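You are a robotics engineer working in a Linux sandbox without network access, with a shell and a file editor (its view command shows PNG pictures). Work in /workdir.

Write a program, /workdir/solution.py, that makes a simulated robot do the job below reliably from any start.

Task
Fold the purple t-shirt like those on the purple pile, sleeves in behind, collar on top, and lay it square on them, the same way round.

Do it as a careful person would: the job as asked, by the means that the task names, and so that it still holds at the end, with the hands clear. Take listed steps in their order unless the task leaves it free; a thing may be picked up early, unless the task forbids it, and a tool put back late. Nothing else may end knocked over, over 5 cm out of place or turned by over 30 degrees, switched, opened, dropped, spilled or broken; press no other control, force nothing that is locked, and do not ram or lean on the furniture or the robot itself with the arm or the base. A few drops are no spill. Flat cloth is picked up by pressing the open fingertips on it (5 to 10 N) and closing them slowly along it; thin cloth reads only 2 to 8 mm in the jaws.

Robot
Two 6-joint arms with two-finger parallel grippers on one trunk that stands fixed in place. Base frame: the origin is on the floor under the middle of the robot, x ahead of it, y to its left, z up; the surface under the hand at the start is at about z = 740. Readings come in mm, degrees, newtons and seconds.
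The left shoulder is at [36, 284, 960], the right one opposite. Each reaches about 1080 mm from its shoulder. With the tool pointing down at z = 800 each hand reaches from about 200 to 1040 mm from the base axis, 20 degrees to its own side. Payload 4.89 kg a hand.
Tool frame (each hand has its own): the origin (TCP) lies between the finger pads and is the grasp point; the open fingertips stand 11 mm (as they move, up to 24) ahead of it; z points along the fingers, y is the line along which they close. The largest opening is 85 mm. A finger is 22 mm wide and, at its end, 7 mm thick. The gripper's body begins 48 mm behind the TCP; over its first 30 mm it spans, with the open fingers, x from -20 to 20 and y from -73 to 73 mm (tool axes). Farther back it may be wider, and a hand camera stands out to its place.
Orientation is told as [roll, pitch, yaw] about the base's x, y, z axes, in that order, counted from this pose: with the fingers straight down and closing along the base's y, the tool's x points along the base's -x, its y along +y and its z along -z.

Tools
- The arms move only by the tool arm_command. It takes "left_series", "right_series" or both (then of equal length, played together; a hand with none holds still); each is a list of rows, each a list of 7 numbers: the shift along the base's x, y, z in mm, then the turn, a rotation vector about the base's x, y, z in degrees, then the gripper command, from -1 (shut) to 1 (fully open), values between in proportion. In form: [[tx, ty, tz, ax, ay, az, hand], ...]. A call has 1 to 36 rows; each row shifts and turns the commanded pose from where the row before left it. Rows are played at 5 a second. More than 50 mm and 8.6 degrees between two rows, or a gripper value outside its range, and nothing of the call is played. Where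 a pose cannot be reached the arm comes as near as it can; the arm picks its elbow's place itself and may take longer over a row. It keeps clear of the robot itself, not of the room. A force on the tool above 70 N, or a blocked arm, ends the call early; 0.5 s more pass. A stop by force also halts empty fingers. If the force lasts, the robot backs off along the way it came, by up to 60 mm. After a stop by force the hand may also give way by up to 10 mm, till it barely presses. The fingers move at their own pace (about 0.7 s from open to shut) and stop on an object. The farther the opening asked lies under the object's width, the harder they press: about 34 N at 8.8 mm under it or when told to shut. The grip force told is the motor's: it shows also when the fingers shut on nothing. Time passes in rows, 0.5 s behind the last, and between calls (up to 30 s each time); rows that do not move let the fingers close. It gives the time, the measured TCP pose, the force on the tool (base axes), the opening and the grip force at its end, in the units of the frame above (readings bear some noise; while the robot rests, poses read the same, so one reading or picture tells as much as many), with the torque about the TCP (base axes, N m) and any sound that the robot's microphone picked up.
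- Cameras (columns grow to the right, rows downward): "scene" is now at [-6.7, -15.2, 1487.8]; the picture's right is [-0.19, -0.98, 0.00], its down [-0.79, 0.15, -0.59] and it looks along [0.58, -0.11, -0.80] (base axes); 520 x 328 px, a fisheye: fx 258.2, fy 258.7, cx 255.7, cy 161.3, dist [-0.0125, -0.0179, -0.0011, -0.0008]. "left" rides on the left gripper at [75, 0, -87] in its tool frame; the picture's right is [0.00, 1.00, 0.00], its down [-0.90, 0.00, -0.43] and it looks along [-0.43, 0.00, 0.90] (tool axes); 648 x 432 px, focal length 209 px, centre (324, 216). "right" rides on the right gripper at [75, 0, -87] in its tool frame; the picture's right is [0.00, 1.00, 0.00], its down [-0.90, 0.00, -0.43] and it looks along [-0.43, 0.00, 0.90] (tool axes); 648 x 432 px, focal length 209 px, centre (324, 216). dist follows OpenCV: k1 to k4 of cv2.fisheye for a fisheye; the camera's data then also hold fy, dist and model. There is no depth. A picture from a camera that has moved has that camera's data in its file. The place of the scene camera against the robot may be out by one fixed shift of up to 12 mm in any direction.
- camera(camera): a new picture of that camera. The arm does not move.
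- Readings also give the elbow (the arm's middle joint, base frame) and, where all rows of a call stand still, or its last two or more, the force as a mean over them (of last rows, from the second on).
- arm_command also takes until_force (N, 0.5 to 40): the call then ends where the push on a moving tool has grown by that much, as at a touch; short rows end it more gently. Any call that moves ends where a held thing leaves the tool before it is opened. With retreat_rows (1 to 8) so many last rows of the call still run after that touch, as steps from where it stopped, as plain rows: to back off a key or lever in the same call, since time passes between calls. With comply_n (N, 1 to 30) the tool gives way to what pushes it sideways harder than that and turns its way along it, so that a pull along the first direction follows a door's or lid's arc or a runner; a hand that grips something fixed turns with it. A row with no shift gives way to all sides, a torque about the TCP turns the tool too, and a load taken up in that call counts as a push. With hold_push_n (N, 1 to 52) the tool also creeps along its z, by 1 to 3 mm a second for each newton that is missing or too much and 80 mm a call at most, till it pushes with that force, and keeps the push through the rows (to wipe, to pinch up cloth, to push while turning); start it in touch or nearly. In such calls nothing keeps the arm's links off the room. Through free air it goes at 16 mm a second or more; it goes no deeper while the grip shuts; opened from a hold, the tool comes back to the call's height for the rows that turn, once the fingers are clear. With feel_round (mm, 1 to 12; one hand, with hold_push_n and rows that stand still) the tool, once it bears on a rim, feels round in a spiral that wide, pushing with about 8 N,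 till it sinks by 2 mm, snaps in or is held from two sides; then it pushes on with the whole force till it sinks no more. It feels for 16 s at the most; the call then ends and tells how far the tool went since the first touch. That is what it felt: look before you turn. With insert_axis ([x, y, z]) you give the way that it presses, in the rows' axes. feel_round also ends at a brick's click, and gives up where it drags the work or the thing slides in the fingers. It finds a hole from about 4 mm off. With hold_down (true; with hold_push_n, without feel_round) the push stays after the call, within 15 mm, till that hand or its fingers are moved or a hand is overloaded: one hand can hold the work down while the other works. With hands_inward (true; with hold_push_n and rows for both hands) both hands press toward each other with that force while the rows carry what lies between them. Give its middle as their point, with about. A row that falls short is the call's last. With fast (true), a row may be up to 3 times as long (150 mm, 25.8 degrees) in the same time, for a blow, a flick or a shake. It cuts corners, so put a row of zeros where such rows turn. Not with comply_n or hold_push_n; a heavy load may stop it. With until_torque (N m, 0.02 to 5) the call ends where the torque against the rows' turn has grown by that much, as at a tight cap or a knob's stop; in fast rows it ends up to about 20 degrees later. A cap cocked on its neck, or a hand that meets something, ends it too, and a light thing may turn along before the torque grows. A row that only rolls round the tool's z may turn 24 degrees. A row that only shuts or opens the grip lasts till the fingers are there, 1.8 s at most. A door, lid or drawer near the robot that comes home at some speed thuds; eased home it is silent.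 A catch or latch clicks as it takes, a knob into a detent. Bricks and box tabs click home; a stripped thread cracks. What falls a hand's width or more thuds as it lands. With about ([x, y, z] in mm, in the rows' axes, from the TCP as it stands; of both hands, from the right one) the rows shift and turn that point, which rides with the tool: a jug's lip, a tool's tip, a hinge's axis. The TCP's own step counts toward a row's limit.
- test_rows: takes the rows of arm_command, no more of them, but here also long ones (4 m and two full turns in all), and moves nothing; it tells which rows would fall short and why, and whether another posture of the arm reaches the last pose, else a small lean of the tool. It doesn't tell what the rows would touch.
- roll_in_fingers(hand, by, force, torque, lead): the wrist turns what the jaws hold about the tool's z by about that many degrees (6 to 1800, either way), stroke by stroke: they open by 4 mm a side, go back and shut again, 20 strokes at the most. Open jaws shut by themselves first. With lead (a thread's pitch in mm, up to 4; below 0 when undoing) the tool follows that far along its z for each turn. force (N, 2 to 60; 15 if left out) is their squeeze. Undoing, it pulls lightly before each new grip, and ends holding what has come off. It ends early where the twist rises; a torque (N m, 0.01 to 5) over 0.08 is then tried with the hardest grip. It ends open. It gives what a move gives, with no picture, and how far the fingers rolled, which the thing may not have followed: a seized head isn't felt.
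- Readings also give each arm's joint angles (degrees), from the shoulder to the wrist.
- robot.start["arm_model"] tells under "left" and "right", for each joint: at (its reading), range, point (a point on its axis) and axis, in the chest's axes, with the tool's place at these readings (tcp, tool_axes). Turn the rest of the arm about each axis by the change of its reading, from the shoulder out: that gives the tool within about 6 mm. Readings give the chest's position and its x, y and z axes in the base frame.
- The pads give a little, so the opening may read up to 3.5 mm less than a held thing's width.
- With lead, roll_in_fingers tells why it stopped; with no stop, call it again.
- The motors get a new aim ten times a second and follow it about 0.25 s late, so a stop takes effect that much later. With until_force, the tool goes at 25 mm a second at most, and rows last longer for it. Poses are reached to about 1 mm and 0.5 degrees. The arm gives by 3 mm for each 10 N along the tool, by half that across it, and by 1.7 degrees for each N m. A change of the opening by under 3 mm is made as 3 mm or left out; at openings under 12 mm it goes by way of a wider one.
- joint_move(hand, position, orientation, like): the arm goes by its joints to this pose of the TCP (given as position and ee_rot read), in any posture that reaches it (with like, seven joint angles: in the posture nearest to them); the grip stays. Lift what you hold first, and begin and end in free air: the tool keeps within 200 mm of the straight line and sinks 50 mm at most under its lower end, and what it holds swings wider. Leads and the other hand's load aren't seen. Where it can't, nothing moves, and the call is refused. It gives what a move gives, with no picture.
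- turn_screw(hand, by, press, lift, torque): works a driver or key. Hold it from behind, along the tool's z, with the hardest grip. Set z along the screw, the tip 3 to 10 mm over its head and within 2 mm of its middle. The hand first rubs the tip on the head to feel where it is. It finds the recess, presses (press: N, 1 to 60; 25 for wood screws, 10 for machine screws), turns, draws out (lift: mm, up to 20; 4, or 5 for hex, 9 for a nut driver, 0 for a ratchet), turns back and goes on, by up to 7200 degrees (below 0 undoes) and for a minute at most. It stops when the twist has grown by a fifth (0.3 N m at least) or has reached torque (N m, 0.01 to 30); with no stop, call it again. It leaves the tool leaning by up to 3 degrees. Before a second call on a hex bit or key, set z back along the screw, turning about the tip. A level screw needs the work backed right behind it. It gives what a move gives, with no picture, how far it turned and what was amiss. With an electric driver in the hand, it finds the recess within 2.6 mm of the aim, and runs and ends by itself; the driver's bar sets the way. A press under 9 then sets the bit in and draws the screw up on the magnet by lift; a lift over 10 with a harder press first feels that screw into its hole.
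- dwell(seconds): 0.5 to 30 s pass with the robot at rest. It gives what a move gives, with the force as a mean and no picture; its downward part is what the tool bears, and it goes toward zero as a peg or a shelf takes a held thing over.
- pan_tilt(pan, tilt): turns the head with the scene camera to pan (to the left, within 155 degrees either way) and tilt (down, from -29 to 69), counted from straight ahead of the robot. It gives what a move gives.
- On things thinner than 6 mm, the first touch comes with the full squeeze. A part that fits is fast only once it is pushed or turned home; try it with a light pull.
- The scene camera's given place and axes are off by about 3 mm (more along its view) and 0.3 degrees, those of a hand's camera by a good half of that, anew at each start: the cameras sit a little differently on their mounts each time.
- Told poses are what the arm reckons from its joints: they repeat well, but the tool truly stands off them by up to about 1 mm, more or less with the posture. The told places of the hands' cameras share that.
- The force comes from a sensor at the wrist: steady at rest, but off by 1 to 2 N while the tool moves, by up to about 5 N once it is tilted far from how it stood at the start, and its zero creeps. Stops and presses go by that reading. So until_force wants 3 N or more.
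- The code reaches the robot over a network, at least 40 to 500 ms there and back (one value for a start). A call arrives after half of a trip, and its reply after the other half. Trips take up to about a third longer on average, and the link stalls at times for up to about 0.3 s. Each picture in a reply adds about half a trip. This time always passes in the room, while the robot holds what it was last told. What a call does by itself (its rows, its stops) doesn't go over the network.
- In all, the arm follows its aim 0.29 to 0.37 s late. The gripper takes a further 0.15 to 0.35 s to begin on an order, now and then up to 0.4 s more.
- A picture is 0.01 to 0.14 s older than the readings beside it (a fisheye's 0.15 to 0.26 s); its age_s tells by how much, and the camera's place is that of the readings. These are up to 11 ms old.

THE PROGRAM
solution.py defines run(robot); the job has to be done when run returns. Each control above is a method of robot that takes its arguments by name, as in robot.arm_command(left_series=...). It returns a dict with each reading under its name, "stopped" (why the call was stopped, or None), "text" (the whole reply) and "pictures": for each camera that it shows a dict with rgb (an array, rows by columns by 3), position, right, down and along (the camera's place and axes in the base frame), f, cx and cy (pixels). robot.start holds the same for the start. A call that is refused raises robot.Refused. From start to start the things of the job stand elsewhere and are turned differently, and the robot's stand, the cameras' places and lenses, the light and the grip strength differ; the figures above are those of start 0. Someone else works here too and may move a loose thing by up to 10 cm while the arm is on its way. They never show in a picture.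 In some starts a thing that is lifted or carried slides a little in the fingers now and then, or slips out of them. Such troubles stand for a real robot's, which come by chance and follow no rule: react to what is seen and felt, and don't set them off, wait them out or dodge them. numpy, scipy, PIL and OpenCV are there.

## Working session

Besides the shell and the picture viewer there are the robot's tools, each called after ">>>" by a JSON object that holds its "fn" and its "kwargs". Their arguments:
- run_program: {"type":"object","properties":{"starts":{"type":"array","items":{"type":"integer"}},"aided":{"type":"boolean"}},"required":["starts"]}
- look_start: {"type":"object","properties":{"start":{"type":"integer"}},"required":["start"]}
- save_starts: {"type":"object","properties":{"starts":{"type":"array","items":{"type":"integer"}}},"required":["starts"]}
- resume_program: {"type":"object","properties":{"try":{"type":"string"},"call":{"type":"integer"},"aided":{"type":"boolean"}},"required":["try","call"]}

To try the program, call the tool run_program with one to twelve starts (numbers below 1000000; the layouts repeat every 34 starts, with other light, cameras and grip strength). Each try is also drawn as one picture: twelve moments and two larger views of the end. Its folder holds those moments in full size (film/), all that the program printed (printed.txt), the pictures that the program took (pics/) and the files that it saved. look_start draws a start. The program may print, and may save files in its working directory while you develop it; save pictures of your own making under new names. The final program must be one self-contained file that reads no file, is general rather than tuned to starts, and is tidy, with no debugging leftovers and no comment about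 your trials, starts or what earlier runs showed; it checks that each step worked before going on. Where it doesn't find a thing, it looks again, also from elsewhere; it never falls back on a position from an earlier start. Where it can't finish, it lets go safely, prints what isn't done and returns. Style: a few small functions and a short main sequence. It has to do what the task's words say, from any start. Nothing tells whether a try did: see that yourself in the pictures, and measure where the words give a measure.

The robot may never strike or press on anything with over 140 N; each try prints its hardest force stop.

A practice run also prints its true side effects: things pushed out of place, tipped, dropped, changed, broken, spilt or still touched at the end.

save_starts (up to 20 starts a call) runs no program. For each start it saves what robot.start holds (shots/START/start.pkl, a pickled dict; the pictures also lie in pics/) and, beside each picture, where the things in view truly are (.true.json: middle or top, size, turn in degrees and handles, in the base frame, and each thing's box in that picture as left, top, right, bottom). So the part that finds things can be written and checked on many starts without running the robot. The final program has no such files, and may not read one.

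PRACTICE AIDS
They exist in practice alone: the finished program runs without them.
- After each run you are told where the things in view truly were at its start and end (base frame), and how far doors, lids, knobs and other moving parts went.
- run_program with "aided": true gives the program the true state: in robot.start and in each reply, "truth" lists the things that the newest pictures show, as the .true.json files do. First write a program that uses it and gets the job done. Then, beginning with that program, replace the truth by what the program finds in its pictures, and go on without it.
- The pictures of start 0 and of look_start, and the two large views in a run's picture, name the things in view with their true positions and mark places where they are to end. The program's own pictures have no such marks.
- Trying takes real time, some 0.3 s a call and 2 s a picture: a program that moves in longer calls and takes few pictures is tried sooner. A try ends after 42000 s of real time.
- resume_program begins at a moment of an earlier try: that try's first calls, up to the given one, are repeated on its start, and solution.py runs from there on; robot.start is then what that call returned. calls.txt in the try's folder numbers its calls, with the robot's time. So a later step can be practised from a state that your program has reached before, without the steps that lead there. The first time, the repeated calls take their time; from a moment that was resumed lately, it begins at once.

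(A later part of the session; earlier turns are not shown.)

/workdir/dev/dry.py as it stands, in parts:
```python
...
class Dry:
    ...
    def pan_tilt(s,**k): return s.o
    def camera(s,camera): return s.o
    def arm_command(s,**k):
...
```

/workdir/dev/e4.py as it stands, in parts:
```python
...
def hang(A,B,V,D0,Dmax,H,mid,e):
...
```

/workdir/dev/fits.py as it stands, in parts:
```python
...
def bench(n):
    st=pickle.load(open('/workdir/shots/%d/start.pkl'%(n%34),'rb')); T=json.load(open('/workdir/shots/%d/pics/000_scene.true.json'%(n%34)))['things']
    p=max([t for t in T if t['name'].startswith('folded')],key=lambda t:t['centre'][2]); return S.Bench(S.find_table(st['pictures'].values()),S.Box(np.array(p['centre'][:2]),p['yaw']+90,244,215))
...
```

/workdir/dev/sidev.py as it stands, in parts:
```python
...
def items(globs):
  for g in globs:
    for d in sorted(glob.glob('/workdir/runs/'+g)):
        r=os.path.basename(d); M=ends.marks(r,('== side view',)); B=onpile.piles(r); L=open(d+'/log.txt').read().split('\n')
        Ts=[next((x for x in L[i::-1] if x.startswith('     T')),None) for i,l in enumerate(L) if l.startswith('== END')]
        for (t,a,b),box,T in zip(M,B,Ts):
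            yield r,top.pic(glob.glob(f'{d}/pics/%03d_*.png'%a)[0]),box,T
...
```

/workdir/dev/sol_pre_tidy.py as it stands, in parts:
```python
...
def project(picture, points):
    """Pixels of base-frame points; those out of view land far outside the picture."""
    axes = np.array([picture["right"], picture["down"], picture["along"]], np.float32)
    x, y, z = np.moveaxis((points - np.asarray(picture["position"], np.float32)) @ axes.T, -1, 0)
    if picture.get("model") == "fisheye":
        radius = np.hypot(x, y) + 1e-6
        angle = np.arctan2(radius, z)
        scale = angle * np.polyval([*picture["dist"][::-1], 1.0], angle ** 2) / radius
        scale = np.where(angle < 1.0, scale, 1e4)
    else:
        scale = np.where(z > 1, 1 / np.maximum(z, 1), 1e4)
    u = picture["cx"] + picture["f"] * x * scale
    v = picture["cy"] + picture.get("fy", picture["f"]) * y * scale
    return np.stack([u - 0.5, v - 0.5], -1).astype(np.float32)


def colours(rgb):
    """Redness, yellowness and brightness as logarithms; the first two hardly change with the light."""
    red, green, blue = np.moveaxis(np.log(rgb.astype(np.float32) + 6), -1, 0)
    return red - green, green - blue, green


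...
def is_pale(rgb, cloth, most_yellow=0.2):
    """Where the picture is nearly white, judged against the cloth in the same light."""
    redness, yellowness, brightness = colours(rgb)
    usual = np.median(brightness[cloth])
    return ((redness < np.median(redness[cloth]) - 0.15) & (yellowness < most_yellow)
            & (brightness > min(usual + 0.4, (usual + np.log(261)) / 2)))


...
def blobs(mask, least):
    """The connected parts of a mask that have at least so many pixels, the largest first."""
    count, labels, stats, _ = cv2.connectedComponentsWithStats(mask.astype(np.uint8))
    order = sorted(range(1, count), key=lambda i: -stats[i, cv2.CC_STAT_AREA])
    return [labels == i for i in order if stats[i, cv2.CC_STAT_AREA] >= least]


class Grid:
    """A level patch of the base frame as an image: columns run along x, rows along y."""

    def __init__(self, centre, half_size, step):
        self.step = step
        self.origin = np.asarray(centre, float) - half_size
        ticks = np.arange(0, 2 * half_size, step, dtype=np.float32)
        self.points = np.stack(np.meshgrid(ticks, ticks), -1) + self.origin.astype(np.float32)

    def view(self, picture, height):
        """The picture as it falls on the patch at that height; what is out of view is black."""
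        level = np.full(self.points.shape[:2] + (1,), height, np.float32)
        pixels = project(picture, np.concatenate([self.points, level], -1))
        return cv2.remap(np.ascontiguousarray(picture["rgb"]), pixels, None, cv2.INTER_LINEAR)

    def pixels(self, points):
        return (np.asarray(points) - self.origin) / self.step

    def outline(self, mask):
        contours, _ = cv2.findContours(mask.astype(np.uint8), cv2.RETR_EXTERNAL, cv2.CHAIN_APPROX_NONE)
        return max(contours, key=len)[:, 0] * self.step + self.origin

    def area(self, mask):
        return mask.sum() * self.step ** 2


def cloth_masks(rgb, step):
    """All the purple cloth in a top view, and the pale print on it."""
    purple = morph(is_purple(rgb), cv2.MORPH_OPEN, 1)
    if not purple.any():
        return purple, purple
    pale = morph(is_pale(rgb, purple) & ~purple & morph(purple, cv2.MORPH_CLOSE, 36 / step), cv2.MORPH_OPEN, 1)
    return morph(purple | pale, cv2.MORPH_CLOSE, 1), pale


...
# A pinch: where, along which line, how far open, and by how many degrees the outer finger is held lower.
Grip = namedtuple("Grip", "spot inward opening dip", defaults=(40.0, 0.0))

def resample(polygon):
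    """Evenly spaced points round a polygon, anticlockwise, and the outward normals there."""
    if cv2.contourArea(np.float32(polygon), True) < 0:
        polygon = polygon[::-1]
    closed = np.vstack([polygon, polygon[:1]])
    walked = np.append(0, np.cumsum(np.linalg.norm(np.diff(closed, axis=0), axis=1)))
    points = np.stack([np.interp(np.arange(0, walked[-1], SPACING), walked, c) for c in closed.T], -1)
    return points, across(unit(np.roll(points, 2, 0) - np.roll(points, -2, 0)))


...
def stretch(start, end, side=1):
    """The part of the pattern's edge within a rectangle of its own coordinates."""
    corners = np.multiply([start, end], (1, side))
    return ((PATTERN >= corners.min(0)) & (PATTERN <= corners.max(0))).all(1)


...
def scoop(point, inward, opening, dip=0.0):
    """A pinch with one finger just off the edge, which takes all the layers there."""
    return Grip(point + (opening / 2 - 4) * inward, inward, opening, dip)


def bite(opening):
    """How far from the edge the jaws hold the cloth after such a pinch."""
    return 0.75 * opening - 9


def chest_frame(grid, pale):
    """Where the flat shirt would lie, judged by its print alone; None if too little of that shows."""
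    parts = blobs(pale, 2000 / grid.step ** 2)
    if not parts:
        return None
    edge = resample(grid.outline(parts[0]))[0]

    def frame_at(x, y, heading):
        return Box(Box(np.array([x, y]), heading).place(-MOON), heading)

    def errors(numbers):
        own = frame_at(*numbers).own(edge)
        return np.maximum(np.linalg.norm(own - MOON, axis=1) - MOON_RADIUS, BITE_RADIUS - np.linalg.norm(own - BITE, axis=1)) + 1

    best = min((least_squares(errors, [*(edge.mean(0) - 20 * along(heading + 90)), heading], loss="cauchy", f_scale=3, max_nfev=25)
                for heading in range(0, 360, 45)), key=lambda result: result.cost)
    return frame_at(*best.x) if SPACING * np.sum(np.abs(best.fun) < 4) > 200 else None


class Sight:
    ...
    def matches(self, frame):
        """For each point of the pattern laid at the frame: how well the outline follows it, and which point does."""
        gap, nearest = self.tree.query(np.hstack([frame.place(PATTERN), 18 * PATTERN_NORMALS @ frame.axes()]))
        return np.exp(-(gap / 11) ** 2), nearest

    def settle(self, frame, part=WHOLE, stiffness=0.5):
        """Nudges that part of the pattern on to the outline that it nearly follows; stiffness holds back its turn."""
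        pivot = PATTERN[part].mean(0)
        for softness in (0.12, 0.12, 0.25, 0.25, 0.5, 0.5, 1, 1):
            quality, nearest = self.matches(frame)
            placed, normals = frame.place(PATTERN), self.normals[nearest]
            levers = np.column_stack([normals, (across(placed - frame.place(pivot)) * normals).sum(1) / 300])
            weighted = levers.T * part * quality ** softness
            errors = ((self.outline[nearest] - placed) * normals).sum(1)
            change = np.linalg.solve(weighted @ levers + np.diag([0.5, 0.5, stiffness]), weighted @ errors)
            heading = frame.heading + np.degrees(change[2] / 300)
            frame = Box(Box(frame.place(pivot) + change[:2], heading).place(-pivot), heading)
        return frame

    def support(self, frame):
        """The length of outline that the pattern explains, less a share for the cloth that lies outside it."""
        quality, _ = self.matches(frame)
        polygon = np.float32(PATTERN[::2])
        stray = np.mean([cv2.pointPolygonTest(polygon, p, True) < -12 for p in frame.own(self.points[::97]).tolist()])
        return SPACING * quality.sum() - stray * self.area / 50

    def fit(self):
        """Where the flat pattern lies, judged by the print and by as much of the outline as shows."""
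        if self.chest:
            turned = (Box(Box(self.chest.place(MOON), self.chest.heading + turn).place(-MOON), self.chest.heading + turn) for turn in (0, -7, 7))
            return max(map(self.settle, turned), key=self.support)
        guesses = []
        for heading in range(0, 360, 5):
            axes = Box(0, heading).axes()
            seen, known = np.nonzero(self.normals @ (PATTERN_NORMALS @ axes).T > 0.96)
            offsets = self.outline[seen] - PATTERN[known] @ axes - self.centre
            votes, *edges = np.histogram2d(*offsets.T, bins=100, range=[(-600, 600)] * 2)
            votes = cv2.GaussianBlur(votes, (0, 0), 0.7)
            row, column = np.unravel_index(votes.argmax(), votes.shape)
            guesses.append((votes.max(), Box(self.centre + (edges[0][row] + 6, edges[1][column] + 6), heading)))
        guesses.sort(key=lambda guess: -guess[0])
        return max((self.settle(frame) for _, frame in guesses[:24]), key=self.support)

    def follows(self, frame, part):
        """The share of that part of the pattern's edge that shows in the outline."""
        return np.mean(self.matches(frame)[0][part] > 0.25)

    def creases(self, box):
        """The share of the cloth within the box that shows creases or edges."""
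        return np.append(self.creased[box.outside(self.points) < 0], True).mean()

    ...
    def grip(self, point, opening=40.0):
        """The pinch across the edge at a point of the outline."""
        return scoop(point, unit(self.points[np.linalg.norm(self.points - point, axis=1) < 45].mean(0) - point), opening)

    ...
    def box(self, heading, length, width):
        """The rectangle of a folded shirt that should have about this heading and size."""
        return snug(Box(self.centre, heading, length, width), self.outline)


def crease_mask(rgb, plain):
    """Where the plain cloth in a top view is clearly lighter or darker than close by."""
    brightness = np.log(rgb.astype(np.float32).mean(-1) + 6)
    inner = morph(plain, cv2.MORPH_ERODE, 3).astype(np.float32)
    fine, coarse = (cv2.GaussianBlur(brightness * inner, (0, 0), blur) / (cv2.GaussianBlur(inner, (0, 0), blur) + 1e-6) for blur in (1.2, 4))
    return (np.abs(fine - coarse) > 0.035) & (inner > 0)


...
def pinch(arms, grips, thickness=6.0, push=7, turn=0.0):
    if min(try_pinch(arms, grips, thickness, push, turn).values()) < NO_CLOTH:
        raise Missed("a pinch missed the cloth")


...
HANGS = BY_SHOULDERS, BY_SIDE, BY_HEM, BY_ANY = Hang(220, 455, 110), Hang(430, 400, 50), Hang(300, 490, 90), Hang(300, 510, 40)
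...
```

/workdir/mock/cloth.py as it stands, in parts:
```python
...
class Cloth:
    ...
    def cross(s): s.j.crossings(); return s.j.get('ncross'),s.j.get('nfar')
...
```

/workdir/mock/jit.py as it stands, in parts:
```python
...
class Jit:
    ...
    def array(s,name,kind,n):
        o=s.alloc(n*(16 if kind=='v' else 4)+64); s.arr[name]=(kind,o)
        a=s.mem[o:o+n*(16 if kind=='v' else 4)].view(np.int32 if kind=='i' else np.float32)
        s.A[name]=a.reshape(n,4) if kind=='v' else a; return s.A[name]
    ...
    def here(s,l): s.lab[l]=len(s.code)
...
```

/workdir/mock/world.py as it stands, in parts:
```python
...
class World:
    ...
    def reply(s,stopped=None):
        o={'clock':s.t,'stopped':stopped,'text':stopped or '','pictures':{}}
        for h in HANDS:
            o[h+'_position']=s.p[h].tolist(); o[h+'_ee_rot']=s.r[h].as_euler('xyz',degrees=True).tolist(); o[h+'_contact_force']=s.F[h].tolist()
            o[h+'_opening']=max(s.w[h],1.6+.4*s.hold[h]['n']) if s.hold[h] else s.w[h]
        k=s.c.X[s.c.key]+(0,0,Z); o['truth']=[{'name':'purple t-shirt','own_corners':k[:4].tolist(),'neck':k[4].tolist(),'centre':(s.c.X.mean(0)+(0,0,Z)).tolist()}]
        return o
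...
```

```bash
cd /workdir; cat > src/a_head.py <<'E'
"""Spreads out the crumpled t-shirt, folds it like those on the pile and lays it square on them.

The shirt is hung up and laid out until it lies flat and face up. Then both sides are folded on to its back, it is
folded in half, and it is taken to the pile. Each result is looked at; after a bad one the shirt is spread out anew.
Lengths are in mm and angles in degrees, in the robot's base frame; a spot is a point of the table's plane.
"""
import itertools
from collections import namedtuple

import cv2
import numpy as np
from scipy import ndimage
from scipy.optimize import least_squares
from scipy.spatial import cKDTree
from scipy.spatial.transform import Rotation

HANDS = ("left", "right")
TABLE_Z = 740.0
PILE_HEIGHT = 41.0
PILE_SIZE = (244.0, 215.0)      # length and width of the pile over all
FOLDED_SIZE = (215.0, 200.0)    # of its top shirt without the collar, as a camera sees it
FOLDED_PRINT = (-62.0, 20.0)    # where the print lies on that shirt
PACKET_SIZE = (230.0, 207.0)    # of the shirt when it has just been folded
PATIENCE = 1400.0               # seconds after which no new attempt is begun


class Trouble(Exception):
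    """A step has failed; the shirt has to be put down and looked at again."""


class Missed(Trouble):
    """A pinch has caught nothing, and the shirt lies as it did."""


class GiveUp(Exception):
    """The job cannot be finished."""


# ---------------------------------------------------------------- plane geometry

def unit(v):
    return np.asarray(v, float) / (np.linalg.norm(v, axis=-1, keepdims=True) + 1e-9)


def distance(a, b):
    return np.linalg.norm(np.subtract(a, b), axis=-1)


def along(degrees):
    return np.array([np.cos(np.radians(degrees)), np.sin(np.radians(degrees))])


def bearing(v):
    return np.degrees(np.arctan2(v[1], v[0]))


def across(v):
    """The vector turned a quarter to the left."""
    return np.asarray(v)[..., ::-1] * (-1, 1)


def wrap(degrees, period=360.0):
    return (degrees + period / 2) % period - period / 2


class Box(namedtuple("Box", "centre heading length width", defaults=(0, 0))):
    """A rectangle in the plane, or just a frame. Its own coordinates run along the heading and to the left of it."""

    def axes(self):
        return np.array([along(self.heading), along(self.heading + 90)])

    def place(self, own):
        return self.centre + np.asarray(own, float) @ self.axes()

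    def own(self, points):
        return (np.asarray(points, float)[..., :2] - self.centre) @ self.axes().T

    def moved(self, own):
        return self._replace(centre=self.place(own))

    def outside(self, points):
        """Signed distance of points from the outline, negative within."""
        over = np.abs(self.own(points)) - (self.length / 2, self.width / 2)
        return np.linalg.norm(np.maximum(over, 0), axis=-1) + np.minimum(over.max(-1), 0)

    def corners(self):
        return self.place(np.array([[1, 1], [1, -1], [-1, -1], [-1, 1]]) * (self.length / 2, self.width / 2))


def box_round(points):
    """The smallest rectangle round the points, headed along its longer side."""
    centre, (a, b), angle = cv2.minAreaRect(np.asarray(points, np.float32))
    return Box(np.array(centre), angle + (0 if a >= b else 90), max(a, b), min(a, b))


def snug(box, outline):
    """The rectangle near the box whose sides follow the outline best, whatever sticks out here and there."""
    numbers = least_squares(lambda p: Box(p[:2], *p[2:]).outside(outline), [*box.centre, *box[1:]],
                            loss="cauchy", f_scale=5).x
    return Box(numbers[:2], *numbers[2:])
E
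cat > src/b_see.py <<'E'


# ---------------------------------------------------------------- pictures

def project(picture, points):
    """Pixels of base-frame points; those out of view land far outside the picture."""
    axes = np.array([picture["right"], picture["down"], picture["along"]], np.float32)
    x, y, z = np.moveaxis((points - np.asarray(picture["position"], np.float32)) @ axes.T, -1, 0)
    if picture.get("model") == "fisheye":
        radius = np.hypot(x, y) + 1e-6
        angle = np.arctan2(radius, z)
        scale = angle * np.polyval([*picture["dist"][::-1], 1.0], angle ** 2) / radius
        scale = np.where(angle < 1.0, scale, 1e4)
    else:
        scale = np.where(z > 1, 1 / np.maximum(z, 1), 1e4)
    u = picture["cx"] + picture["f"] * x * scale
    v = picture["cy"] + picture.get("fy", picture["f"]) * y * scale
    return np.stack([u - 0.5, v - 0.5], -1).astype(np.float32)


def sample(picture, points):
    """The picture's colours at a sheet of base-frame points; what is out of view is black."""
    pixels = project(picture, points.astype(np.float32))
    return cv2.remap(np.ascontiguousarray(picture["rgb"]), pixels, None, cv2.INTER_LINEAR)


def colours(rgb):
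    """Redness, yellowness and brightness as logarithms; the first two hardly change with the light."""
    red, green, blue = np.moveaxis(np.log(rgb.astype(np.float32) + 6), -1, 0)
    return red - green, green - blue, green


def is_purple(rgb):
    redness, yellowness, _ = colours(rgb)
    return (yellowness < -0.13) & (redness > 0.03) & (rgb[..., 2] > 22)


def is_pale(rgb, cloth, most_yellow=0.2):
    """Where the picture is nearly white, judged against the cloth in the same light."""
    redness, yellowness, brightness = colours(rgb)
    usual = np.median(brightness[cloth])
    return ((redness < np.median(redness[cloth]) - 0.15) & (yellowness < most_yellow)
            & (brightness > min(usual + 0.4, (usual + np.log(261)) / 2)))


def morph(mask, operation, radius):
    size = 2 * max(1, round(radius)) + 1
    disc = cv2.getStructuringElement(cv2.MORPH_ELLIPSE, (size, size))
    return cv2.morphologyEx(mask.astype(np.uint8), operation, disc) > 0


def blobs(mask, least):
    """The connected parts of a mask that have at least so many pixels, the largest first."""
    count, labels, stats, _ = cv2.connectedComponentsWithStats(mask.astype(np.uint8))
    order = sorted(range(1, count), key=lambda i: -stats[i, cv2.CC_STAT_AREA])
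    return [labels == i for i in order if stats[i, cv2.CC_STAT_AREA] >= least]


class Grid:
    """A level patch of the base frame as an image: columns run along x, rows along y."""

    def __init__(self, centre, half_size, step):
        self.step = step
        self.origin = np.asarray(centre, float) - half_size
        ticks = np.arange(0, 2 * half_size, step, dtype=np.float32)
        self.points = np.stack(np.meshgrid(ticks, ticks), -1) + self.origin.astype(np.float32)

    def level(self, z):
        return np.dstack([self.points, np.full(self.points.shape[:2], z, np.float32)])

    def view(self, picture, z):
        """The picture as it falls on the patch at that level."""
        return sample(picture, self.level(z))

    def outline(self, mask):
        contours, _ = cv2.findContours(mask.astype(np.uint8), cv2.RETR_EXTERNAL, cv2.CHAIN_APPROX_NONE)
        return max(contours, key=len)[:, 0] * self.step + self.origin

    def area(self, mask):
        return mask.sum() * self.step ** 2


def cloth_masks(rgb, step):
    """All the purple cloth in a top view, and the pale print on it."""
    purple = morph(is_purple(rgb), cv2.MORPH_OPEN, 1)
    if not purple.any():
        return purple, purple
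    pale = morph(is_pale(rgb, purple) & ~purple & morph(purple, cv2.MORPH_CLOSE, 36 / step), cv2.MORPH_OPEN, 1)
    return morph(purple | pale, cv2.MORPH_CLOSE, 1), pale


def crease_mask(rgb, plain):
    """Where the plain cloth in a top view is clearly lighter or darker than close by."""
    brightness = np.log(rgb.astype(np.float32).mean(-1) + 6)
    inner = morph(plain, cv2.MORPH_ERODE, 3).astype(np.float32)
    fine, coarse = (cv2.GaussianBlur(brightness * inner, (0, 0), blur) / (cv2.GaussianBlur(inner, (0, 0), blur) + 1e-6)
                    for blur in (1.2, 4))
    return (np.abs(fine - coarse) > 0.035) & (inner > 0)


def table_mask(grid, picture):
    """The shirts in a picture, and all that adjoins them and has the colour of the wood beside them."""
    rgb = cv2.GaussianBlur(grid.view(picture, TABLE_Z), (0, 0), 0.8)
    cloth = morph(is_purple(rgb), cv2.MORPH_OPEN, 3) & (distance(grid.points, 0) < 1200)
    beside = morph(cloth, cv2.MORPH_DILATE, 12) & ~morph(cloth, cv2.MORPH_DILATE, 4) & (rgb[..., 0] > 30)
    if beside.sum() < 200:
        return np.zeros_like(cloth)
    redness, yellowness, _ = colours(rgb)
    red, yellow = np.median(redness[beside]), np.median(yellowness[beside])
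    wood = morph((np.abs(redness - red) < 0.09) & (np.abs(yellowness - yellow) < 0.3 * yellow), cv2.MORPH_OPEN, 4)
    return sum((part for part in blobs(wood, 300) if (part & beside).any()), cloth)


def find_table(pictures):
    """The rectangle of the table's top, or None."""
    grid = Grid((900, 100), 1300, 6.0)
    parts = blobs(morph(np.any([table_mask(grid, picture) for picture in pictures], 0), cv2.MORPH_CLOSE, 4), 3000)
    if not parts:
        return None
    rough = box_round(grid.outline(morph(parts[0], cv2.MORPH_OPEN, 8)))
    ends = []
    for own in rough.own(grid.points[parts[0]]).T:
        counts, edges = np.histogram(own, np.arange(own.min(), own.max() + 12, 12))
        full = np.flatnonzero(counts > 0.45 * np.percentile(counts, 70))
        ends.append((edges[full[0]], edges[full[-1] + 1]))
    return Box(rough.place(np.mean(ends, 1)), rough.heading, *np.ptp(ends, axis=1))


def find_pile(picture, near, radius):
    """The top shirt of the pile, headed towards its collar: a purple rectangle with the print at one end; or None."""
    grid = Grid(near, radius + 200, 3.0 if radius < 300 else 5.0)
    cloth, pale = cloth_masks(grid.view(picture, TABLE_Z + PILE_HEIGHT), grid.step)
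    found = []
    for mark in blobs(morph(pale, cv2.MORPH_CLOSE, 20 / grid.step), 2500 / grid.step ** 2):
        middle = grid.points[mark & pale].mean(0)
        close = distance(grid.points, middle) < 260
        for heading in range(0, 360, 5):
            box = Box(middle, heading, *FOLDED_SIZE).moved(np.negative(FOLDED_PRINT))
            gaps = box.outside(grid.points[close])
            score = cloth[close][gaps < 0].mean() - cloth[close][(gaps > 10) & (gaps < 40)].mean()
            if score > 0.6 and distance(box.centre, near) < radius:
                found.append((score, box, mark))
    if not found:
        return None
    _, box, mark = max(found, key=lambda entry: entry[0])
    outline = grid.outline(max(blobs(cloth, 1), key=lambda part: (part & mark).sum()))
    box = snug(box, outline[np.abs(box.outside(outline)) < 45])
    return box if np.abs(np.subtract(box[2:], FOLDED_SIZE)).max() < 50 else None
E
cat > src/c_shirt.py <<'E'


# ---------------------------------------------------------------- the shirt's shape

# The flat shirt, from the middle of its hem: along towards the collar, and to the side.
HEM_CORNER, ARMPIT, CUFF, SLEEVE_TIP, SLEEVE_TOP = (0, 166), (272, 167), (263, 208), (356, 260), (403, 197)
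SHOULDER, NECK_SIDE, COLLAR_TIP, NAPE = (439, 135), (463, 72), (474, 54), (460, 0)
HALF_PATTERN = np.array([(0, 0), HEM_CORNER, ARMPIT, CUFF, SLEEVE_TIP, SLEEVE_TOP, SHOULDER, NECK_SIDE, COLLAR_TIP,
                         NAPE], float)
# The print is a crescent: a disc less a cut-out, each given by its middle and its radius.
MOON, MOON_RADIUS, CUT, CUT_RADIUS = np.array([300.0, 0.0]), 56.0, np.array([300.0, -26.0]), 45.0
SPACING = 6.0

# A pinch: where, along which line, how far open, and by how many degrees the outer finger is held lower.
Grip = namedtuple("Grip", "spot inward opening dip", defaults=(40.0, 0.0))


def scoop(point, inward, opening, dip=0.0):
    """A pinch with one finger just off the edge, which takes all the layers there."""
    return Grip(point + (opening / 2 - 4) * inward, inward, opening, dip)


def bite(opening):
    """How far from the edge the jaws hold the cloth after such a pinch."""
    return 0.75 * opening - 9


def resample(polygon):
    """Evenly spaced points round a polygon, anticlockwise, and the outward normals there."""
    if cv2.contourArea(np.float32(polygon), True) < 0:
        polygon = polygon[::-1]
    closed = np.vstack([polygon, polygon[:1]])
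    walked = np.append(0, np.cumsum(distance(closed[1:], closed[:-1])))
    points = np.stack([np.interp(np.arange(0, walked[-1], SPACING), walked, c) for c in closed.T], -1)
    return points, across(unit(np.roll(points, 2, 0) - np.roll(points, -2, 0)))


PATTERN, PATTERN_NORMALS = resample(np.vstack([HALF_PATTERN, HALF_PATTERN[-2:0:-1] * (1, -1)]))


def stretch(start, end, side=1):
    """The part of the pattern's edge within a rectangle of its own coordinates."""
    corners = np.multiply([start, end], (1, side))
    return ((PATTERN >= corners.min(0)) & (PATTERN <= corners.max(0))).all(1)


WHOLE, NECK = stretch((-5, -300), (500, 300)), stretch((430, -130), (500, 130))


def chest_frame(grid, pale):
    """Where the flat shirt would lie, judged by its print alone; None if too little of that shows."""
    parts = blobs(pale, 2000 / grid.step ** 2)
    if not parts:
        return None
    edge = resample(grid.outline(parts[0]))[0]

    def frame_at(x, y, heading):
        return Box(np.array([x, y]), heading).moved(-MOON)

    def errors(numbers):
        own = frame_at(*numbers).own(edge)
        return np.maximum(distance(own, MOON) - MOON_RADIUS, CUT_RADIUS - distance(own, CUT)) + 1

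    guesses = ([*(edge.mean(0) - 20 * along(heading + 90)), heading] for heading in range(0, 360, 45))
    best = min((least_squares(errors, guess, loss="cauchy", f_scale=3, max_nfev=25) for guess in guesses),
               key=lambda result: result.cost)
    return frame_at(*best.x) if SPACING * np.sum(np.abs(best.fun) < 4) > 200 else None


class Sight:
    """The shirt as seen from above."""

    def __init__(self, grid, mask, pale, creased):
        self.points, self.creased = grid.points[mask], creased[mask]
        self.area, self.centre = grid.area(mask), self.points.mean(0)
        self.chest = chest_frame(grid, pale & mask)
        self.outline, self.normals = resample(ndimage.gaussian_filter1d(grid.outline(mask), 1.5, axis=0, mode="wrap"))
        self.tree = cKDTree(np.hstack([self.outline, 18 * self.normals]))

    def matches(self, frame):
        """For each point of the pattern laid at the frame: how well the outline follows it, and which point does."""
        gap, nearest = self.tree.query(np.hstack([frame.place(PATTERN), 18 * PATTERN_NORMALS @ frame.axes()]))
        return np.exp(-(gap / 11) ** 2), nearest

    def settle(self, frame, part=WHOLE, stiffness=0.5):
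        """Nudges that part of the pattern on to the outline that it nearly follows; stiffness holds back its turn."""
        pivot = PATTERN[part].mean(0)
        for softness in (0.12, 0.12, 0.25, 0.25, 0.5, 0.5, 1, 1):
            quality, nearest = self.matches(frame)
            placed, normals = frame.place(PATTERN), self.normals[nearest]
            levers = np.column_stack([normals, (across(placed - frame.place(pivot)) * normals).sum(1) / 300])
            weighted = levers.T * part * quality ** softness
            errors = ((self.outline[nearest] - placed) * normals).sum(1)
            change = np.linalg.solve(weighted @ levers + np.diag([0.5, 0.5, stiffness]), weighted @ errors)
            frame = Box(frame.place(pivot) + change[:2], frame.heading + np.degrees(change[2] / 300)).moved(-pivot)
        return frame

    def support(self, frame):
        """The length of outline that the pattern explains, less a share for the cloth that lies outside it."""
        quality, _ = self.matches(frame)
        polygon, probes = np.float32(PATTERN[::2]), frame.own(self.points[::97]).tolist()
        stray = np.mean([cv2.pointPolygonTest(polygon, probe, True) < -12 for probe in probes])
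        return SPACING * quality.sum() - stray * self.area / 50

    def vote(self, heading):
        """How many points of the outline agree on one frame of that heading for the pattern, and that frame."""
        axes = Box(0, heading).axes()
        seen, known = np.nonzero(self.normals @ (PATTERN_NORMALS @ axes).T > 0.96)
        offsets = self.outline[seen] - PATTERN[known] @ axes - self.centre
        votes, *edges = np.histogram2d(*offsets.T, bins=100, range=[(-600, 600)] * 2)
        votes = cv2.GaussianBlur(votes, (0, 0), 0.7)
        row, column = np.unravel_index(votes.argmax(), votes.shape)
        return votes.max(), Box(self.centre + (edges[0][row] + 6, edges[1][column] + 6), heading)

    def fit(self):
        """Where the flat pattern lies, judged by the print and by as much of the outline as shows."""
        if self.chest:
            guesses = [Box(self.chest.place(MOON), self.chest.heading + turn).moved(-MOON) for turn in (0, -7, 7)]
        else:
            guesses = [frame for _, frame in sorted(map(self.vote, range(0, 360, 5)), key=lambda vote: -vote[0])[:24]]
        return max(map(self.settle, guesses), key=self.support)

    def follows(self, frame, part):
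        """The share of that part of the pattern's edge that shows in the outline."""
        return np.mean(self.matches(frame)[0][part] > 0.25)

    def creases(self, box):
        """The share of the cloth within the box that shows creases or edges."""
        return np.append(self.creased[box.outside(self.points) < 0], True).mean()

    def nearest(self, point):
        return self.outline[distance(self.outline, point).argmin()]

    def grip(self, point, opening=40.0):
        """The pinch across the edge at a point of the outline."""
        return scoop(point, unit(self.points[distance(self.points, point) < 45].mean(0) - point), opening)

    def edge(self, frame, direction, offset):
        """How far the cloth reaches from the frame's origin in one of its directions, that far to the left of it."""
        own = Box(frame.centre, frame.heading + direction).own(self.points)
        return own[np.abs(own[:, 1] - offset) < 6, 0].max(initial=-1000)

    def box(self, heading, length, width):
        """The rectangle of a folded shirt that should have about this heading and size."""
        return snug(Box(self.centre, heading, length, width), self.outline)


def sight_of(pictures, bench, centre, height, on_pile=False, below_middle=22):
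    """Joins hand-camera pictures, down to so many rows below their middle, into one view of the shirt, or None."""
    grid = Grid(centre, 560, 2.5)
    nearest = np.full(grid.points.shape[:2], np.inf)
    cloth, pale, creased = np.zeros((3,) + nearest.shape, bool)
    for picture in pictures:
        column, row = np.moveaxis(project(picture, grid.level(TABLE_Z + height)), -1, 0)
        clear = (np.abs(column - picture["cx"]) < picture["cx"] - 2) & (row > 1) & (row < picture["cy"] + below_middle)
        eye = np.asarray(picture["position"])
        over_pile = eye[:2] + (grid.points - eye[:2]) * (1 - PILE_HEIGHT / (eye[2] - TABLE_Z))
        clear &= on_pile | (np.minimum(bench.pile.outside(over_pile), bench.pile.outside(grid.points)) > 28)
        from_eye = np.where(clear, distance(grid.points, eye[:2]), np.inf)
        better, nearest = from_eye < nearest, np.minimum(nearest, from_eye)
        rgb = grid.view(picture, TABLE_Z + height)
        its_cloth, its_print = cloth_masks(rgb, grid.step)
        its_creases = crease_mask(rgb, is_purple(rgb) & its_cloth & ~its_print)
        cloth[better], pale[better], creased[better] = its_cloth[better], its_print[better], its_creases[better]
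    parts = blobs(cloth & (bench.table.outside(grid.points) < 25), 8000 / grid.step ** 2)
    return Sight(grid, ndimage.binary_fill_holes(parts[0]), pale, creased) if parts else None
E
cat > src/d_arms.py <<'E'


# ---------------------------------------------------------------- the arms

SIDE = {"left": 1, "right": -1}
BASE = {hand: np.array([60.0, 420.0 * side]) for hand, side in SIDE.items()}
SHOULDER_Z, UPPER_ARM, FOREARM, WRIST_OFFSET, WRIST_LINK = 960.0, 425.0, 392.0, 134.0, 100.0
HAND_LENGTH, FINGERTIP, WIDE_OPEN = 264.0, 22.0, 85.0
ARM_SPAN = (170.0, 803.0)                   # from the shoulder to the forearm's end
UPRIGHT_REACH, FULL_REACH = 895.0, 1035.0   # along the table, with the hand upright and leaning outward


class Pose(namedtuple("Pose", "point yaw lean opening")):
    """Where the fingertips are, the hand's turn, the way it leans (degrees along x and y), the jaws' opening."""

    def rotation(self):
        return (Rotation.from_rotvec([self.lean[1], -self.lean[0], 0], degrees=True)
                * Rotation.from_euler("z", self.yaw, degrees=True))

    def pointing(self):
        angle = np.radians(np.linalg.norm(self.lean))
        return np.append(unit(self.lean) * np.sin(angle), -np.cos(angle))

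    def tcp(self):
        return self.point - FINGERTIP * self.pointing()

    def blend(self, other, part):
        return Pose(*(a + (b - a) * part for a, b in zip(self[:3], other[:3])), other.opening)

    def shifted(self, x=0.0, y=0.0, z=0.0):
        return self._replace(point=self.point + (x, y, z))


def arm_heading(hand, point):
    """The direction of the upright plane in which the arm lies when its wrist is over the point."""
    offset = point[:2] - BASE[hand]
    return bearing(offset) + SIDE[hand] * np.degrees(np.arcsin(WRIST_OFFSET / max(np.linalg.norm(offset), 140)))


def arm_span(hand, pose):
    """How far the forearm's end has to be from the shoulder for this pose."""
    pointing = pose.pointing()
    wrist = pose.point - HAND_LENGTH * pointing
    outward = along(arm_heading(hand, wrist))
    wrist = wrist - WRIST_LINK * unit(np.cross(pointing, np.append(across(outward), 0)))
    return np.hypot(max((wrist[:2] - BASE[hand]) @ outward, 0), wrist[2] - SHOULDER_Z)


def reaching(hand, spot, height, yaw, opening=0.0, lean=(0, 0), outward=None):
    """The pose at that height over the table, leaning otherwise than asked only where the arm's length needs it."""
    point = np.append(spot, TABLE_Z + height)
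    heading = arm_heading(hand, point)
    asked = Pose(point, heading + np.clip(yaw - heading, -160, 160), np.asarray(lean, float), opening)
    most = np.interp(height, [0, 150], [40, 70]) * np.sign(arm_span(hand, asked) - ARM_SPAN[0])
    utmost = asked._replace(lean=most * along(heading if outward is None else outward))
    poses = (asked.blend(utmost, part) for part in np.linspace(0, 1, 36))
    return next((pose for pose in poses if ARM_SPAN[0] <= arm_span(hand, pose) <= ARM_SPAN[1]), utmost)


def pinching(hand, grip, others, turn):
    """Both fingertips on the table, the camera away from the other hand, the wrist free for the turn to come."""
    heading, reach = arm_heading(hand, grip.spot), distance(grip.spot, BASE[hand])
    liked, freedom = heading, np.interp(reach, [UPRIGHT_REACH, FULL_REACH], [60, 10])
    if reach < UPRIGHT_REACH:
        crowd = sum(400 * unit(other - grip.spot) / distance(other, grip.spot) for other in others)
        away = np.clip(wrap(bearing(along(heading) + crowd) - heading), -60, 60)
        liked, freedom = heading + (away if abs(turn) < 30 else np.clip(-turn / 2, -70, 70)), 90
    yaw = liked + np.clip(wrap(bearing(grip.inward) + 90 - liked, 180), -freedom, freedom)
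    outward = yaw if abs(yaw - heading) < 61 else heading
    pose = reaching(hand, grip.spot, 0, yaw, grip.opening, grip.dip * grip.inward, outward)
    return pose.shifted(z=11 * np.sin(np.radians(np.linalg.norm(pose.lean))))


def swing(spots):
    """How far the line through both hands' spots is turned from lying square in front of the robot."""
    return wrap(bearing(spots["left"] - spots["right"]) - 90)


def between(start, end, part):
    """The hands' poses part of the way along; two hands swing round each other instead of cutting the corner."""
    poses = {hand: start[hand].blend(end[hand], part) for hand in start}
    if len(poses) < 2:
        return poses
    first, now, last = ({hand: stop[hand].point[:2] for hand in HANDS} for stop in (start, poses, end))
    angle = np.interp(part, [0, 1], [swing(first), swing(last)])
    width = np.interp(part, [0, 1], [distance(*first.values()), distance(*last.values())])
    missing = width * along(angle + 90) - (now["left"] - now["right"])
    return {hand: pose.shifted(*SIDE[hand] * missing / 2) for hand, pose in poses.items()}


def row_to(start, end):
    """The row of arm_command that takes a hand from one pose to another."""
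    turn = (end.rotation() * start.rotation().inv()).as_rotvec(degrees=True)
    return [*(end.tcp() - start.tcp()), *turn, 2 * end.opening / WIDE_OPEN - 1]


def rows_between(start, end, step):
    """The fewest rows that take the hands from start to end by at most step mm and 8 degrees a row."""
    for count in itertools.count(1):
        path = [between(start, end, i / count) for i in range(count + 1)]
        rows = {hand: np.array([row_to(a[hand], b[hand]) for a, b in itertools.pairwise(path)]) for hand in start}
        every = np.vstack(list(rows.values()))
        yaw = max(abs(end[hand].yaw - start[hand].yaw) for hand in start) / count
        if distance(every[:, :3], 0).max() <= step and max(yaw, *distance(every[:, 3:6], 0)) <= 8:
            return rows


class Arms:
    """Moves the two hands and the head, and keeps track of where they are."""

    def __init__(self, robot):
        self.robot, self.pan, self.let_go_at = robot, 0.0, []
        self.pose = {hand: Pose(None, 0.0, None, WIDE_OPEN) for hand in HANDS}
        self.read(robot.start)

    def read(self, reply):
        """Takes the hands' poses from a reply; the openings stay those that were asked for."""
        self.reply = reply
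        for hand, last in self.pose.items():
            rotation = Rotation.from_euler("xyz", reply[hand + "_ee_rot"], degrees=True)
            pointing = rotation.apply([0, 0, -1])
            lean = unit(pointing[:2]) * np.degrees(np.arccos(min(1.0, -pointing[2])))
            upright = Rotation.from_rotvec([lean[1], -lean[0], 0], degrees=True).inv() * rotation
            point = reply[hand + "_position"] + FINGERTIP * pointing
            heading = arm_heading(hand, point)
            yaw = heading + wrap(upright.as_rotvec(degrees=True)[2] - heading)
            self.pose[hand] = Pose(point, yaw, lean, last.opening)

    def play(self, series, **options):
        """Sends rows for the hands named; tells whether all of them were played."""
        for first in range(0, max(map(len, series.values())), 36):
            part = {hand: np.array(rows[first:first + 36], float).tolist() for hand, rows in series.items()}
            try:
                self.read(self.robot.arm_command(**{hand + "_series": rows for hand, rows in part.items()}, **options))
            except self.robot.Refused:
                return False
            for hand, rows in part.items():
                self.pose[hand] = self.pose[hand]._replace(opening=(rows[-1][6] + 1) * WIDE_OPEN / 2)
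            if self.reply["stopped"]:
                return False
        return True

    def move(self, *stops, step=48.0, **options):
        """Takes the hands through the stops, each a pose for one or both of them; tells whether they got there."""
        at = {hand: self.pose[hand] for hand in HANDS if any(hand in stop for stop in stops)}
        legs = []
        for stop in stops:
            legs.append(rows_between(at, {**at, **stop}, step))
            at.update(stop)
        played = self.play({hand: np.vstack([leg[hand] for leg in legs]) for hand in at}, **options)
        return played and all(distance(self.pose[hand].point, pose.point) < 25 for hand, pose in at.items())

    def jaws(self, openings, **options):
        """Rows that stand still, one for each of a hand's openings."""
        rows = {hand: [[0] * 6 + [2 * mm / WIDE_OPEN - 1] for mm in series] for hand, series in openings.items()}
        return self.play(rows, **options)

    def to(self, spots, height, turn=0.0, lean=(0, 0)):
        """A stop with the hands over these spots at one height or one each, their jaws as they are."""
        return {hand: reaching(hand, spot, level, self.pose[hand].yaw + turn, self.pose[hand].opening, lean)
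                for (hand, spot), level in zip(spots.items(), np.broadcast_to(height, len(spots)))}

    def spots(self, hands=HANDS):
        return {hand: self.pose[hand].point[:2] for hand in hands}

    def height(self, hand):
        return self.pose[hand].point[2] - TABLE_Z

    def holding(self, least=0.6):
        """The hands that are shut on at least so much."""
        return [hand for hand in HANDS if self.pose[hand].opening == 0 and self.reply[hand + "_opening"] > least]

    def held_near(self, point):
        """Whether a hand last let go of the cloth about here."""
        return any(distance(point, spot) < 60 for spot in self.let_go_at)

    def leeway(self):
        """By how much the checks are eased, as the time for the job runs out."""
        return np.interp(self.reply["clock"], [0.75 * PATIENCE, PATIENCE], [1, 1.6])

    def turn_head(self, pan):
        self.pan = float(pan)
        self.robot.pan_tilt(pan=self.pan, tilt=47)

    def picture(self, camera):
        return self.robot.camera(camera=camera)["pictures"][camera]
E
cat > src/e_plan.py <<'E'


# ---------------------------------------------------------------- where to work

TOO_AWKWARD = 8.0                   # the cost beyond which a hold is not tried
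FOLD_LINE = 102.0                   # from the shirt's middle to the creases along its sides
CORNER = 82.0                       # from its middle to where the hands hold it once the sides are in
SLIDES = (0, 75, 150, 225, 300)     # by how much the strip may be drawn along before it is halved
GIRTH = np.array([105, 105, 145, 100, 55, 55, 60, 60], np.float32)  # an arm's radius along its skeleton

# How the shirt hangs from two hands: about how far they are apart, its depth, and how far it stands out beside them.
Hang = namedtuple("Hang", "width depth margin")
BY_SHOULDERS, BY_SIDE, BY_HEM, BY_ANY = HANGS = (Hang(220, 455, 110), Hang(430, 400, 50), Hang(300, 490, 90),
                                                 Hang(300, 510, 40))


def strain(hand, spots, reach=FULL_REACH):
    """How awkward it is for the hand to reach the spots: nothing when near, a lot when it cannot."""
    way = distance(spots, BASE[hand])
    return (np.maximum(way - reach + 160, 0) / 160) ** 2 + np.maximum(way - reach, 0) / 2 + np.maximum(330 - way, 0) / 20


def skeleton(hand, spots, height):
    """Points from the shoulder to the gripper with the hand over the spots: their spots (complex) and their heights."""
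    offset = ((spots - BASE[hand]) @ (1, 1j)).astype(np.complex64)
    way = np.maximum(np.abs(offset), 250)
    outward = offset / way * np.exp(1j * SIDE[hand] * np.arcsin(WRIST_OFFSET / way))
    tip = np.sqrt(way ** 2 - WRIST_OFFSET ** 2) + 1j * np.float32(TABLE_Z + height - SHOULDER_Z)
    wrist = tip - WRIST_LINK + 1j * np.float32(HAND_LENGTH)
    span = np.minimum(np.abs(wrist), ARM_SPAN[1])
    wrist = wrist / np.abs(wrist) * span
    rise = np.arccos((UPPER_ARM ** 2 + span ** 2 - FOREARM ** 2) / (2 * UPPER_ARM * span))
    elbow, flange = UPPER_ARM * wrist / span * np.exp(1j * rise), wrist + WRIST_LINK
    flat = np.stack([elbow / 3, elbow * 2 / 3, elbow, (elbow + wrist) / 2, wrist, wrist, flange, (flange + tip) / 2], -1)
    inward = np.float32([1, 1, 1, 0, 0, 1, 1, 1]) * WRIST_OFFSET * SIDE[hand]
    return np.complex64(BASE[hand] @ (1, 1j)) + outward[..., None] * (flat.real - 1j * inward), flat.imag


def clearance(left, right, height=0):
    """The gap between the arms with their hands over these spots."""
    (a, a_up), (b, b_up) = skeleton("left", left, height), skeleton("right", right, height)
    gaps = np.hypot(np.abs(a[..., None] - b[..., None, :]), a_up[..., None] - b_up[..., None, :])
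    return (gaps - GIRTH[:, None] - GIRTH).min((-1, -2))


def tightness(gap):
    return (np.maximum(25 - gap, 0) / 25) ** 2 + np.maximum(-gap, 0) / 2


def pair_strain(left, right, height=0, reach=FULL_REACH):
    """How awkward it is for both hands at once, which also have to keep clear of each other's arms."""
    gap = np.minimum(clearance(left, right, height), clearance(left, right, max(height, 180)) + 15)
    return strain("left", left, reach) + strain("right", right, reach) + tightness(gap)


def pile_strain(pile):
    """How awkward it is to take or lay a folded shirt there."""
    return pair_strain(*pile.place([(80, CORNER), (80, -CORNER)]), 60)


class Bench:
    """The table and the pile on it, and the best places there for each step.

    The pile has a home, where it has to end; a dock, the nearest place at which both hands reach it; and, where room
    is short, a place to be parked at while the shirt is being folded. Costs are reckoned for all spots of the table at
    once, through a function "at" that places the shirt's own coordinates at each of them.
    """

    def __init__(self, table, pile):
        self.table, self.pile = table, pile
        self.laden = False              # whether the shirt has been laid on the pile
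        self.loose = np.empty((0, 2))   # the outline of the shirt, if it lies on the table
        self.hangs = []                 # how it has been hung up since it was last folded
        away = np.sign(table.own(pile.centre)[0]), np.sign(table.own((0, 0))[1])
        self.room = Box(table.place(np.multiply(away, 1000)), table.heading, table.length + 2000, table.width + 2000)
        own = np.mgrid[-table.length / 2:table.length / 2:25, -table.width / 2:table.width / 2:25]
        spots = table.place(own.reshape(2, -1).T)
        self.spots = spots[np.minimum(strain("left", spots), strain("right", spots)) < 30]
        self.make_home(pile)

    def make_home(self, pile):
        """Chooses the dock and the parking place for a pile that has to end there."""
        shifted = (pile.moved((0, shift)) for shift in range(0, 500, 25))
        self.home, self.dock = pile, next((box for box in shifted if pile_strain(box) < 4), pile)
        self.park, cramp = None, self.plan_round(pile)
        if cramp > 14:
            to_wall = along(pile.heading + wrap(self.table.heading + 90 - pile.heading, 180))
            behind = pile._replace(centre=pile.centre - (self.room.outside(pile.centre) + 300) * to_wall)
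            self.park = behind if self.plan_round(behind) < cramp - 3 else None
            self.plan_round(pile)

    def plan_round(self, pile):
        """Plans the work with the pile standing there; gives how cramped it then is."""
        self.pile = pile
        self.plans = {(hand, side): self.plan_folds(hand, side) for hand in HANDS for side in (1, -1)}
        self.lays = {(hang, side): self.plan_lay(hang, hang.width, side)[0] for hang in HANGS for side in (1, -1)}
        return min(cost for cost, _ in self.plans.values()) + np.mean(list(self.lays.values()))

    def note_pile(self, pile):
        """Takes in where the pile was seen, if it was; where someone else has put it, that is its home."""
        if pile and distance(pile.centre, self.pile.centre) > 35:
            self.make_home(pile._replace(centre=self.home.centre + pile.centre - self.pile.centre))
            self.plan_round(pile)
        self.pile = pile or self.pile

    def lane(self, goal):
        """The ground that the pile sweeps on its way to the goal."""
        size = np.abs(self.pile.own(goal.centre)) + FOLDED_SIZE
        return Box((self.pile.centre + goal.centre) / 2, self.pile.heading, *size)

    def near_wall(self, *spots):
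        """The cost of hands over the spots, as walls may stand behind the table and at the end away from the pile."""
        return sum(np.maximum(self.room.outside(spot) + 135, 0) / 2 for spot in spots)

    def cover(self, at, lengthwise, crosswise, pile=None):
        """The cost of cloth covering a rectangle of own coordinates: nothing well on the table, clear of the pile."""
        ticks = (np.linspace(low, high, int(abs(high - low) / 70) + 2) for low, high in (lengthwise, crosswise))
        spots = np.array([at(a, b) for a, b in itertools.product(*ticks)])
        from_edge = np.minimum(-self.table.outside(spots), -self.room.outside(spots) - 70)
        from_pile = (pile or self.pile).outside(spots)
        return ((np.clip(70 - np.minimum(from_edge, from_pile - 25), 0, 70) / 40) ** 2
                + np.maximum(-from_edge, 0) / 6 + np.maximum(-from_edge - 60, 0) / 2
                + np.maximum(25 - from_pile, 0) / 2 + np.maximum(-from_pile, 0)).max(0)

    def best(self, headings, cost):
        """The least of cost(heading, at) over the headings and the table's spots, and the frame that has it."""
        found = []
        for heading in headings:
            costs = cost(heading, lambda *own: Box(self.spots, heading).place(own))
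            found.append((costs.min(), Box(self.spots[costs.argmin()], heading)))
        return min(found, key=lambda entry: entry[0])

    def halving(self, at, slide):
        """The cost of sliding a strip along itself, collar first, and folding it in half there."""
        def corners(lengthwise, height=0, reach=FULL_REACH):
            pair = at(lengthwise, -CORNER), at(lengthwise, CORNER)
            return pair_strain(*pair, height, reach) + self.near_wall(*pair)

        return (corners(440) + corners(425 + slide, 75) + 2 * corners(25 + slide, 0, 990) + slide / 200
                + self.cover(at, (slide, slide + 255), (-FOLD_LINE, FOLD_LINE), self.lane(self.dock)))

    def plan_folds(self, shoulder_hand, side):
        """Where to lay the shirt face down, that side still open, so that all further folds are within reach."""
        def cost(heading, at):
            def pair(upper, lower):
                return (at(upper[0], upper[1] * side), at(lower[0], lower[1] * side))[::SIDE[shoulder_hand]]

            def ends(upper, lower, height=0):
                return pair_strain(*pair(upper, lower), height) + self.near_wall(*pair(upper, lower))

            first_side = (ends((435, 280), (16, 280), 380) + ends((435, -FOLD_LINE), (16, -FOLD_LINE))
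                          + tightness(clearance(*pair((435, -FOLD_LINE - 115), (16, -FOLD_LINE - 115)), 30)))
            second_side = ends((345, 240), (22, 155)) + ends((350, -10), (22, 65))
            in_half = np.min([self.halving(at, slide) for slide in SLIDES[::2]], 0)
            room = (self.cover(at, (0, 465), (-FOLD_LINE * side, 169 * side))
                    + self.cover(at, (265, 360), (210 * side, 256 * side)))
            return first_side + second_side + in_half + room + (wrap(heading + 180 - self.pile.heading) / 120) ** 2

        return self.best(180 - SIDE[shoulder_hand] * np.arange(0, 81, 10), cost)

    def drawback(self, shoulder_hand, sides=(1, -1)):
        """How much worse than need be the folding goes with the shoulder in that hand."""
        return min(self.plans[shoulder_hand, side][0] for side in sides) - min(cost for cost, _ in self.plans.values())

    def next_strain(self, hang, at, side):
        """How awkward the next hold is likely to be once the shirt is laid out."""
        if hang is BY_SIDE:
            return pair_strain(at(255, 210 * side), at(255, -210 * side))
        if hang is BY_ANY:
            return pair_strain(at(420, 150 * side), at(420, -150 * side))
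        costs = []
        for line in (FOLD_LINE, -FOLD_LINE):
            shoulder, hem = (at(a, line) for a in ((0, 430) if hang is BY_SHOULDERS else (430, 0)))
            costs.append(np.minimum(pair_strain(shoulder, hem) + self.drawback("left"),
                                    pair_strain(hem, shoulder) + self.drawback("right")))
        return np.minimum(costs, 12).mean(0)

    def plan_lay(self, hang, width, side):
        """The cost of laying out the hanging shirt, and where; side 1 trails it away from the robot."""
        half, start = width / 2, hang.depth + 10

        def cost(_, at):
            first, middle, last = ((at(a, side * half), at(a, -side * half)) for a in (start, start / 2, 0))
            return (pair_strain(*first, start, 1000) + pair_strain(*last) + self.near_wall(*first, *last)
                    + tightness(np.minimum(clearance(*middle, start / 2), clearance(*last, 130)) - 15)
                    + self.cover(at, (0, min(hang.depth, 460)), (-half - hang.margin, half + hang.margin))
                    + np.minimum(self.next_strain(hang, at, side), 12))

        return self.best(90 * (1 - side) + np.arange(-75, 76, 15), cost)
E
```

```text
(no output)
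```

```bash
cd /workdir; wc -l src/*; ls -la src; tail -5 src/e_plan.py; head -20 src/f_steps.py; ls runs | tail -3
```

```text
  100 src/a_head.py
  148 src/b_see.py
  166 src/c_shirt.py
  186 src/d_arms.py
  189 src/e_plan.py
  164 src/f_steps.py
  139 src/g_spread.py
  270 src/h_fold.py
   74 src/i_main.py
 1436 total
total 100
drwxr-xr-x  2 agent agent  4096 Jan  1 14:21 .
drwxr-xr-x 10 agent agent  4096 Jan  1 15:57 ..
-rw-r--r--  1 agent agent  3598 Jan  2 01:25 a_head.py
-rw-r--r--  1 agent agent  7023 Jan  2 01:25 b_see.py
-rw-r--r--  1 agent agent  8969 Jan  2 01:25 c_shirt.py
-rw-r--r--  1 agent agent  9511 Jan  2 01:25 d_arms.py
-rw-r--r--  1 agent agent 11262 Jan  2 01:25 e_plan.py
-rw-r--r--  1 agent agent  7312 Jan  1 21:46 f_steps.py
-rw-r--r--  1 agent agent  8335 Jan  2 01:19 g_spread.py
-rw-r--r--  1 agent agent 16720 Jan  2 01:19 h_fold.py
-rw-r--r--  1 agent agent  2802 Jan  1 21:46 i_main.py
                    + tightness(np.minimum(clearance(*middle, start / 2), clearance(*last, 130)) - 15)
                    + self.cover(at, (0, min(hang.depth, 460)), (-half - hang.margin, half + hang.margin))
                    + np.minimum(self.next_strain(hang, at, side), 12))

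        return self.best(90 * (1 - side) + np.arange(-75, 76, 15), cost)

# ---------------------------------------------------------------- looking

def survey(arms):
    """Finds the table and the pile, turning the head until it has."""
    pictures = list(arms.robot.start["pictures"].values())
    for pan in (0, -40, 40):
        arms.turn_head(pan)
        pictures.insert(0, arms.picture("scene"))
        table = find_table(pictures)
        pile = next(filter(None, (find_pile(picture, np.array([600.0, 0.0]), 800) for picture in pictures)), None)
        if table and pile:
            stand_back(arms, ["left"])
            return Bench(table, pile_from_above(arms, pile, 150) or pile)
        stand_back(arms, HANDS)
    raise GiveUp("the table or the pile was not found")


def stand_back(arms, hands):
    """Draws the hands back to their own sides, one by one if the arms are in each other's way."""
023_start259
023_start260
023_start261
```

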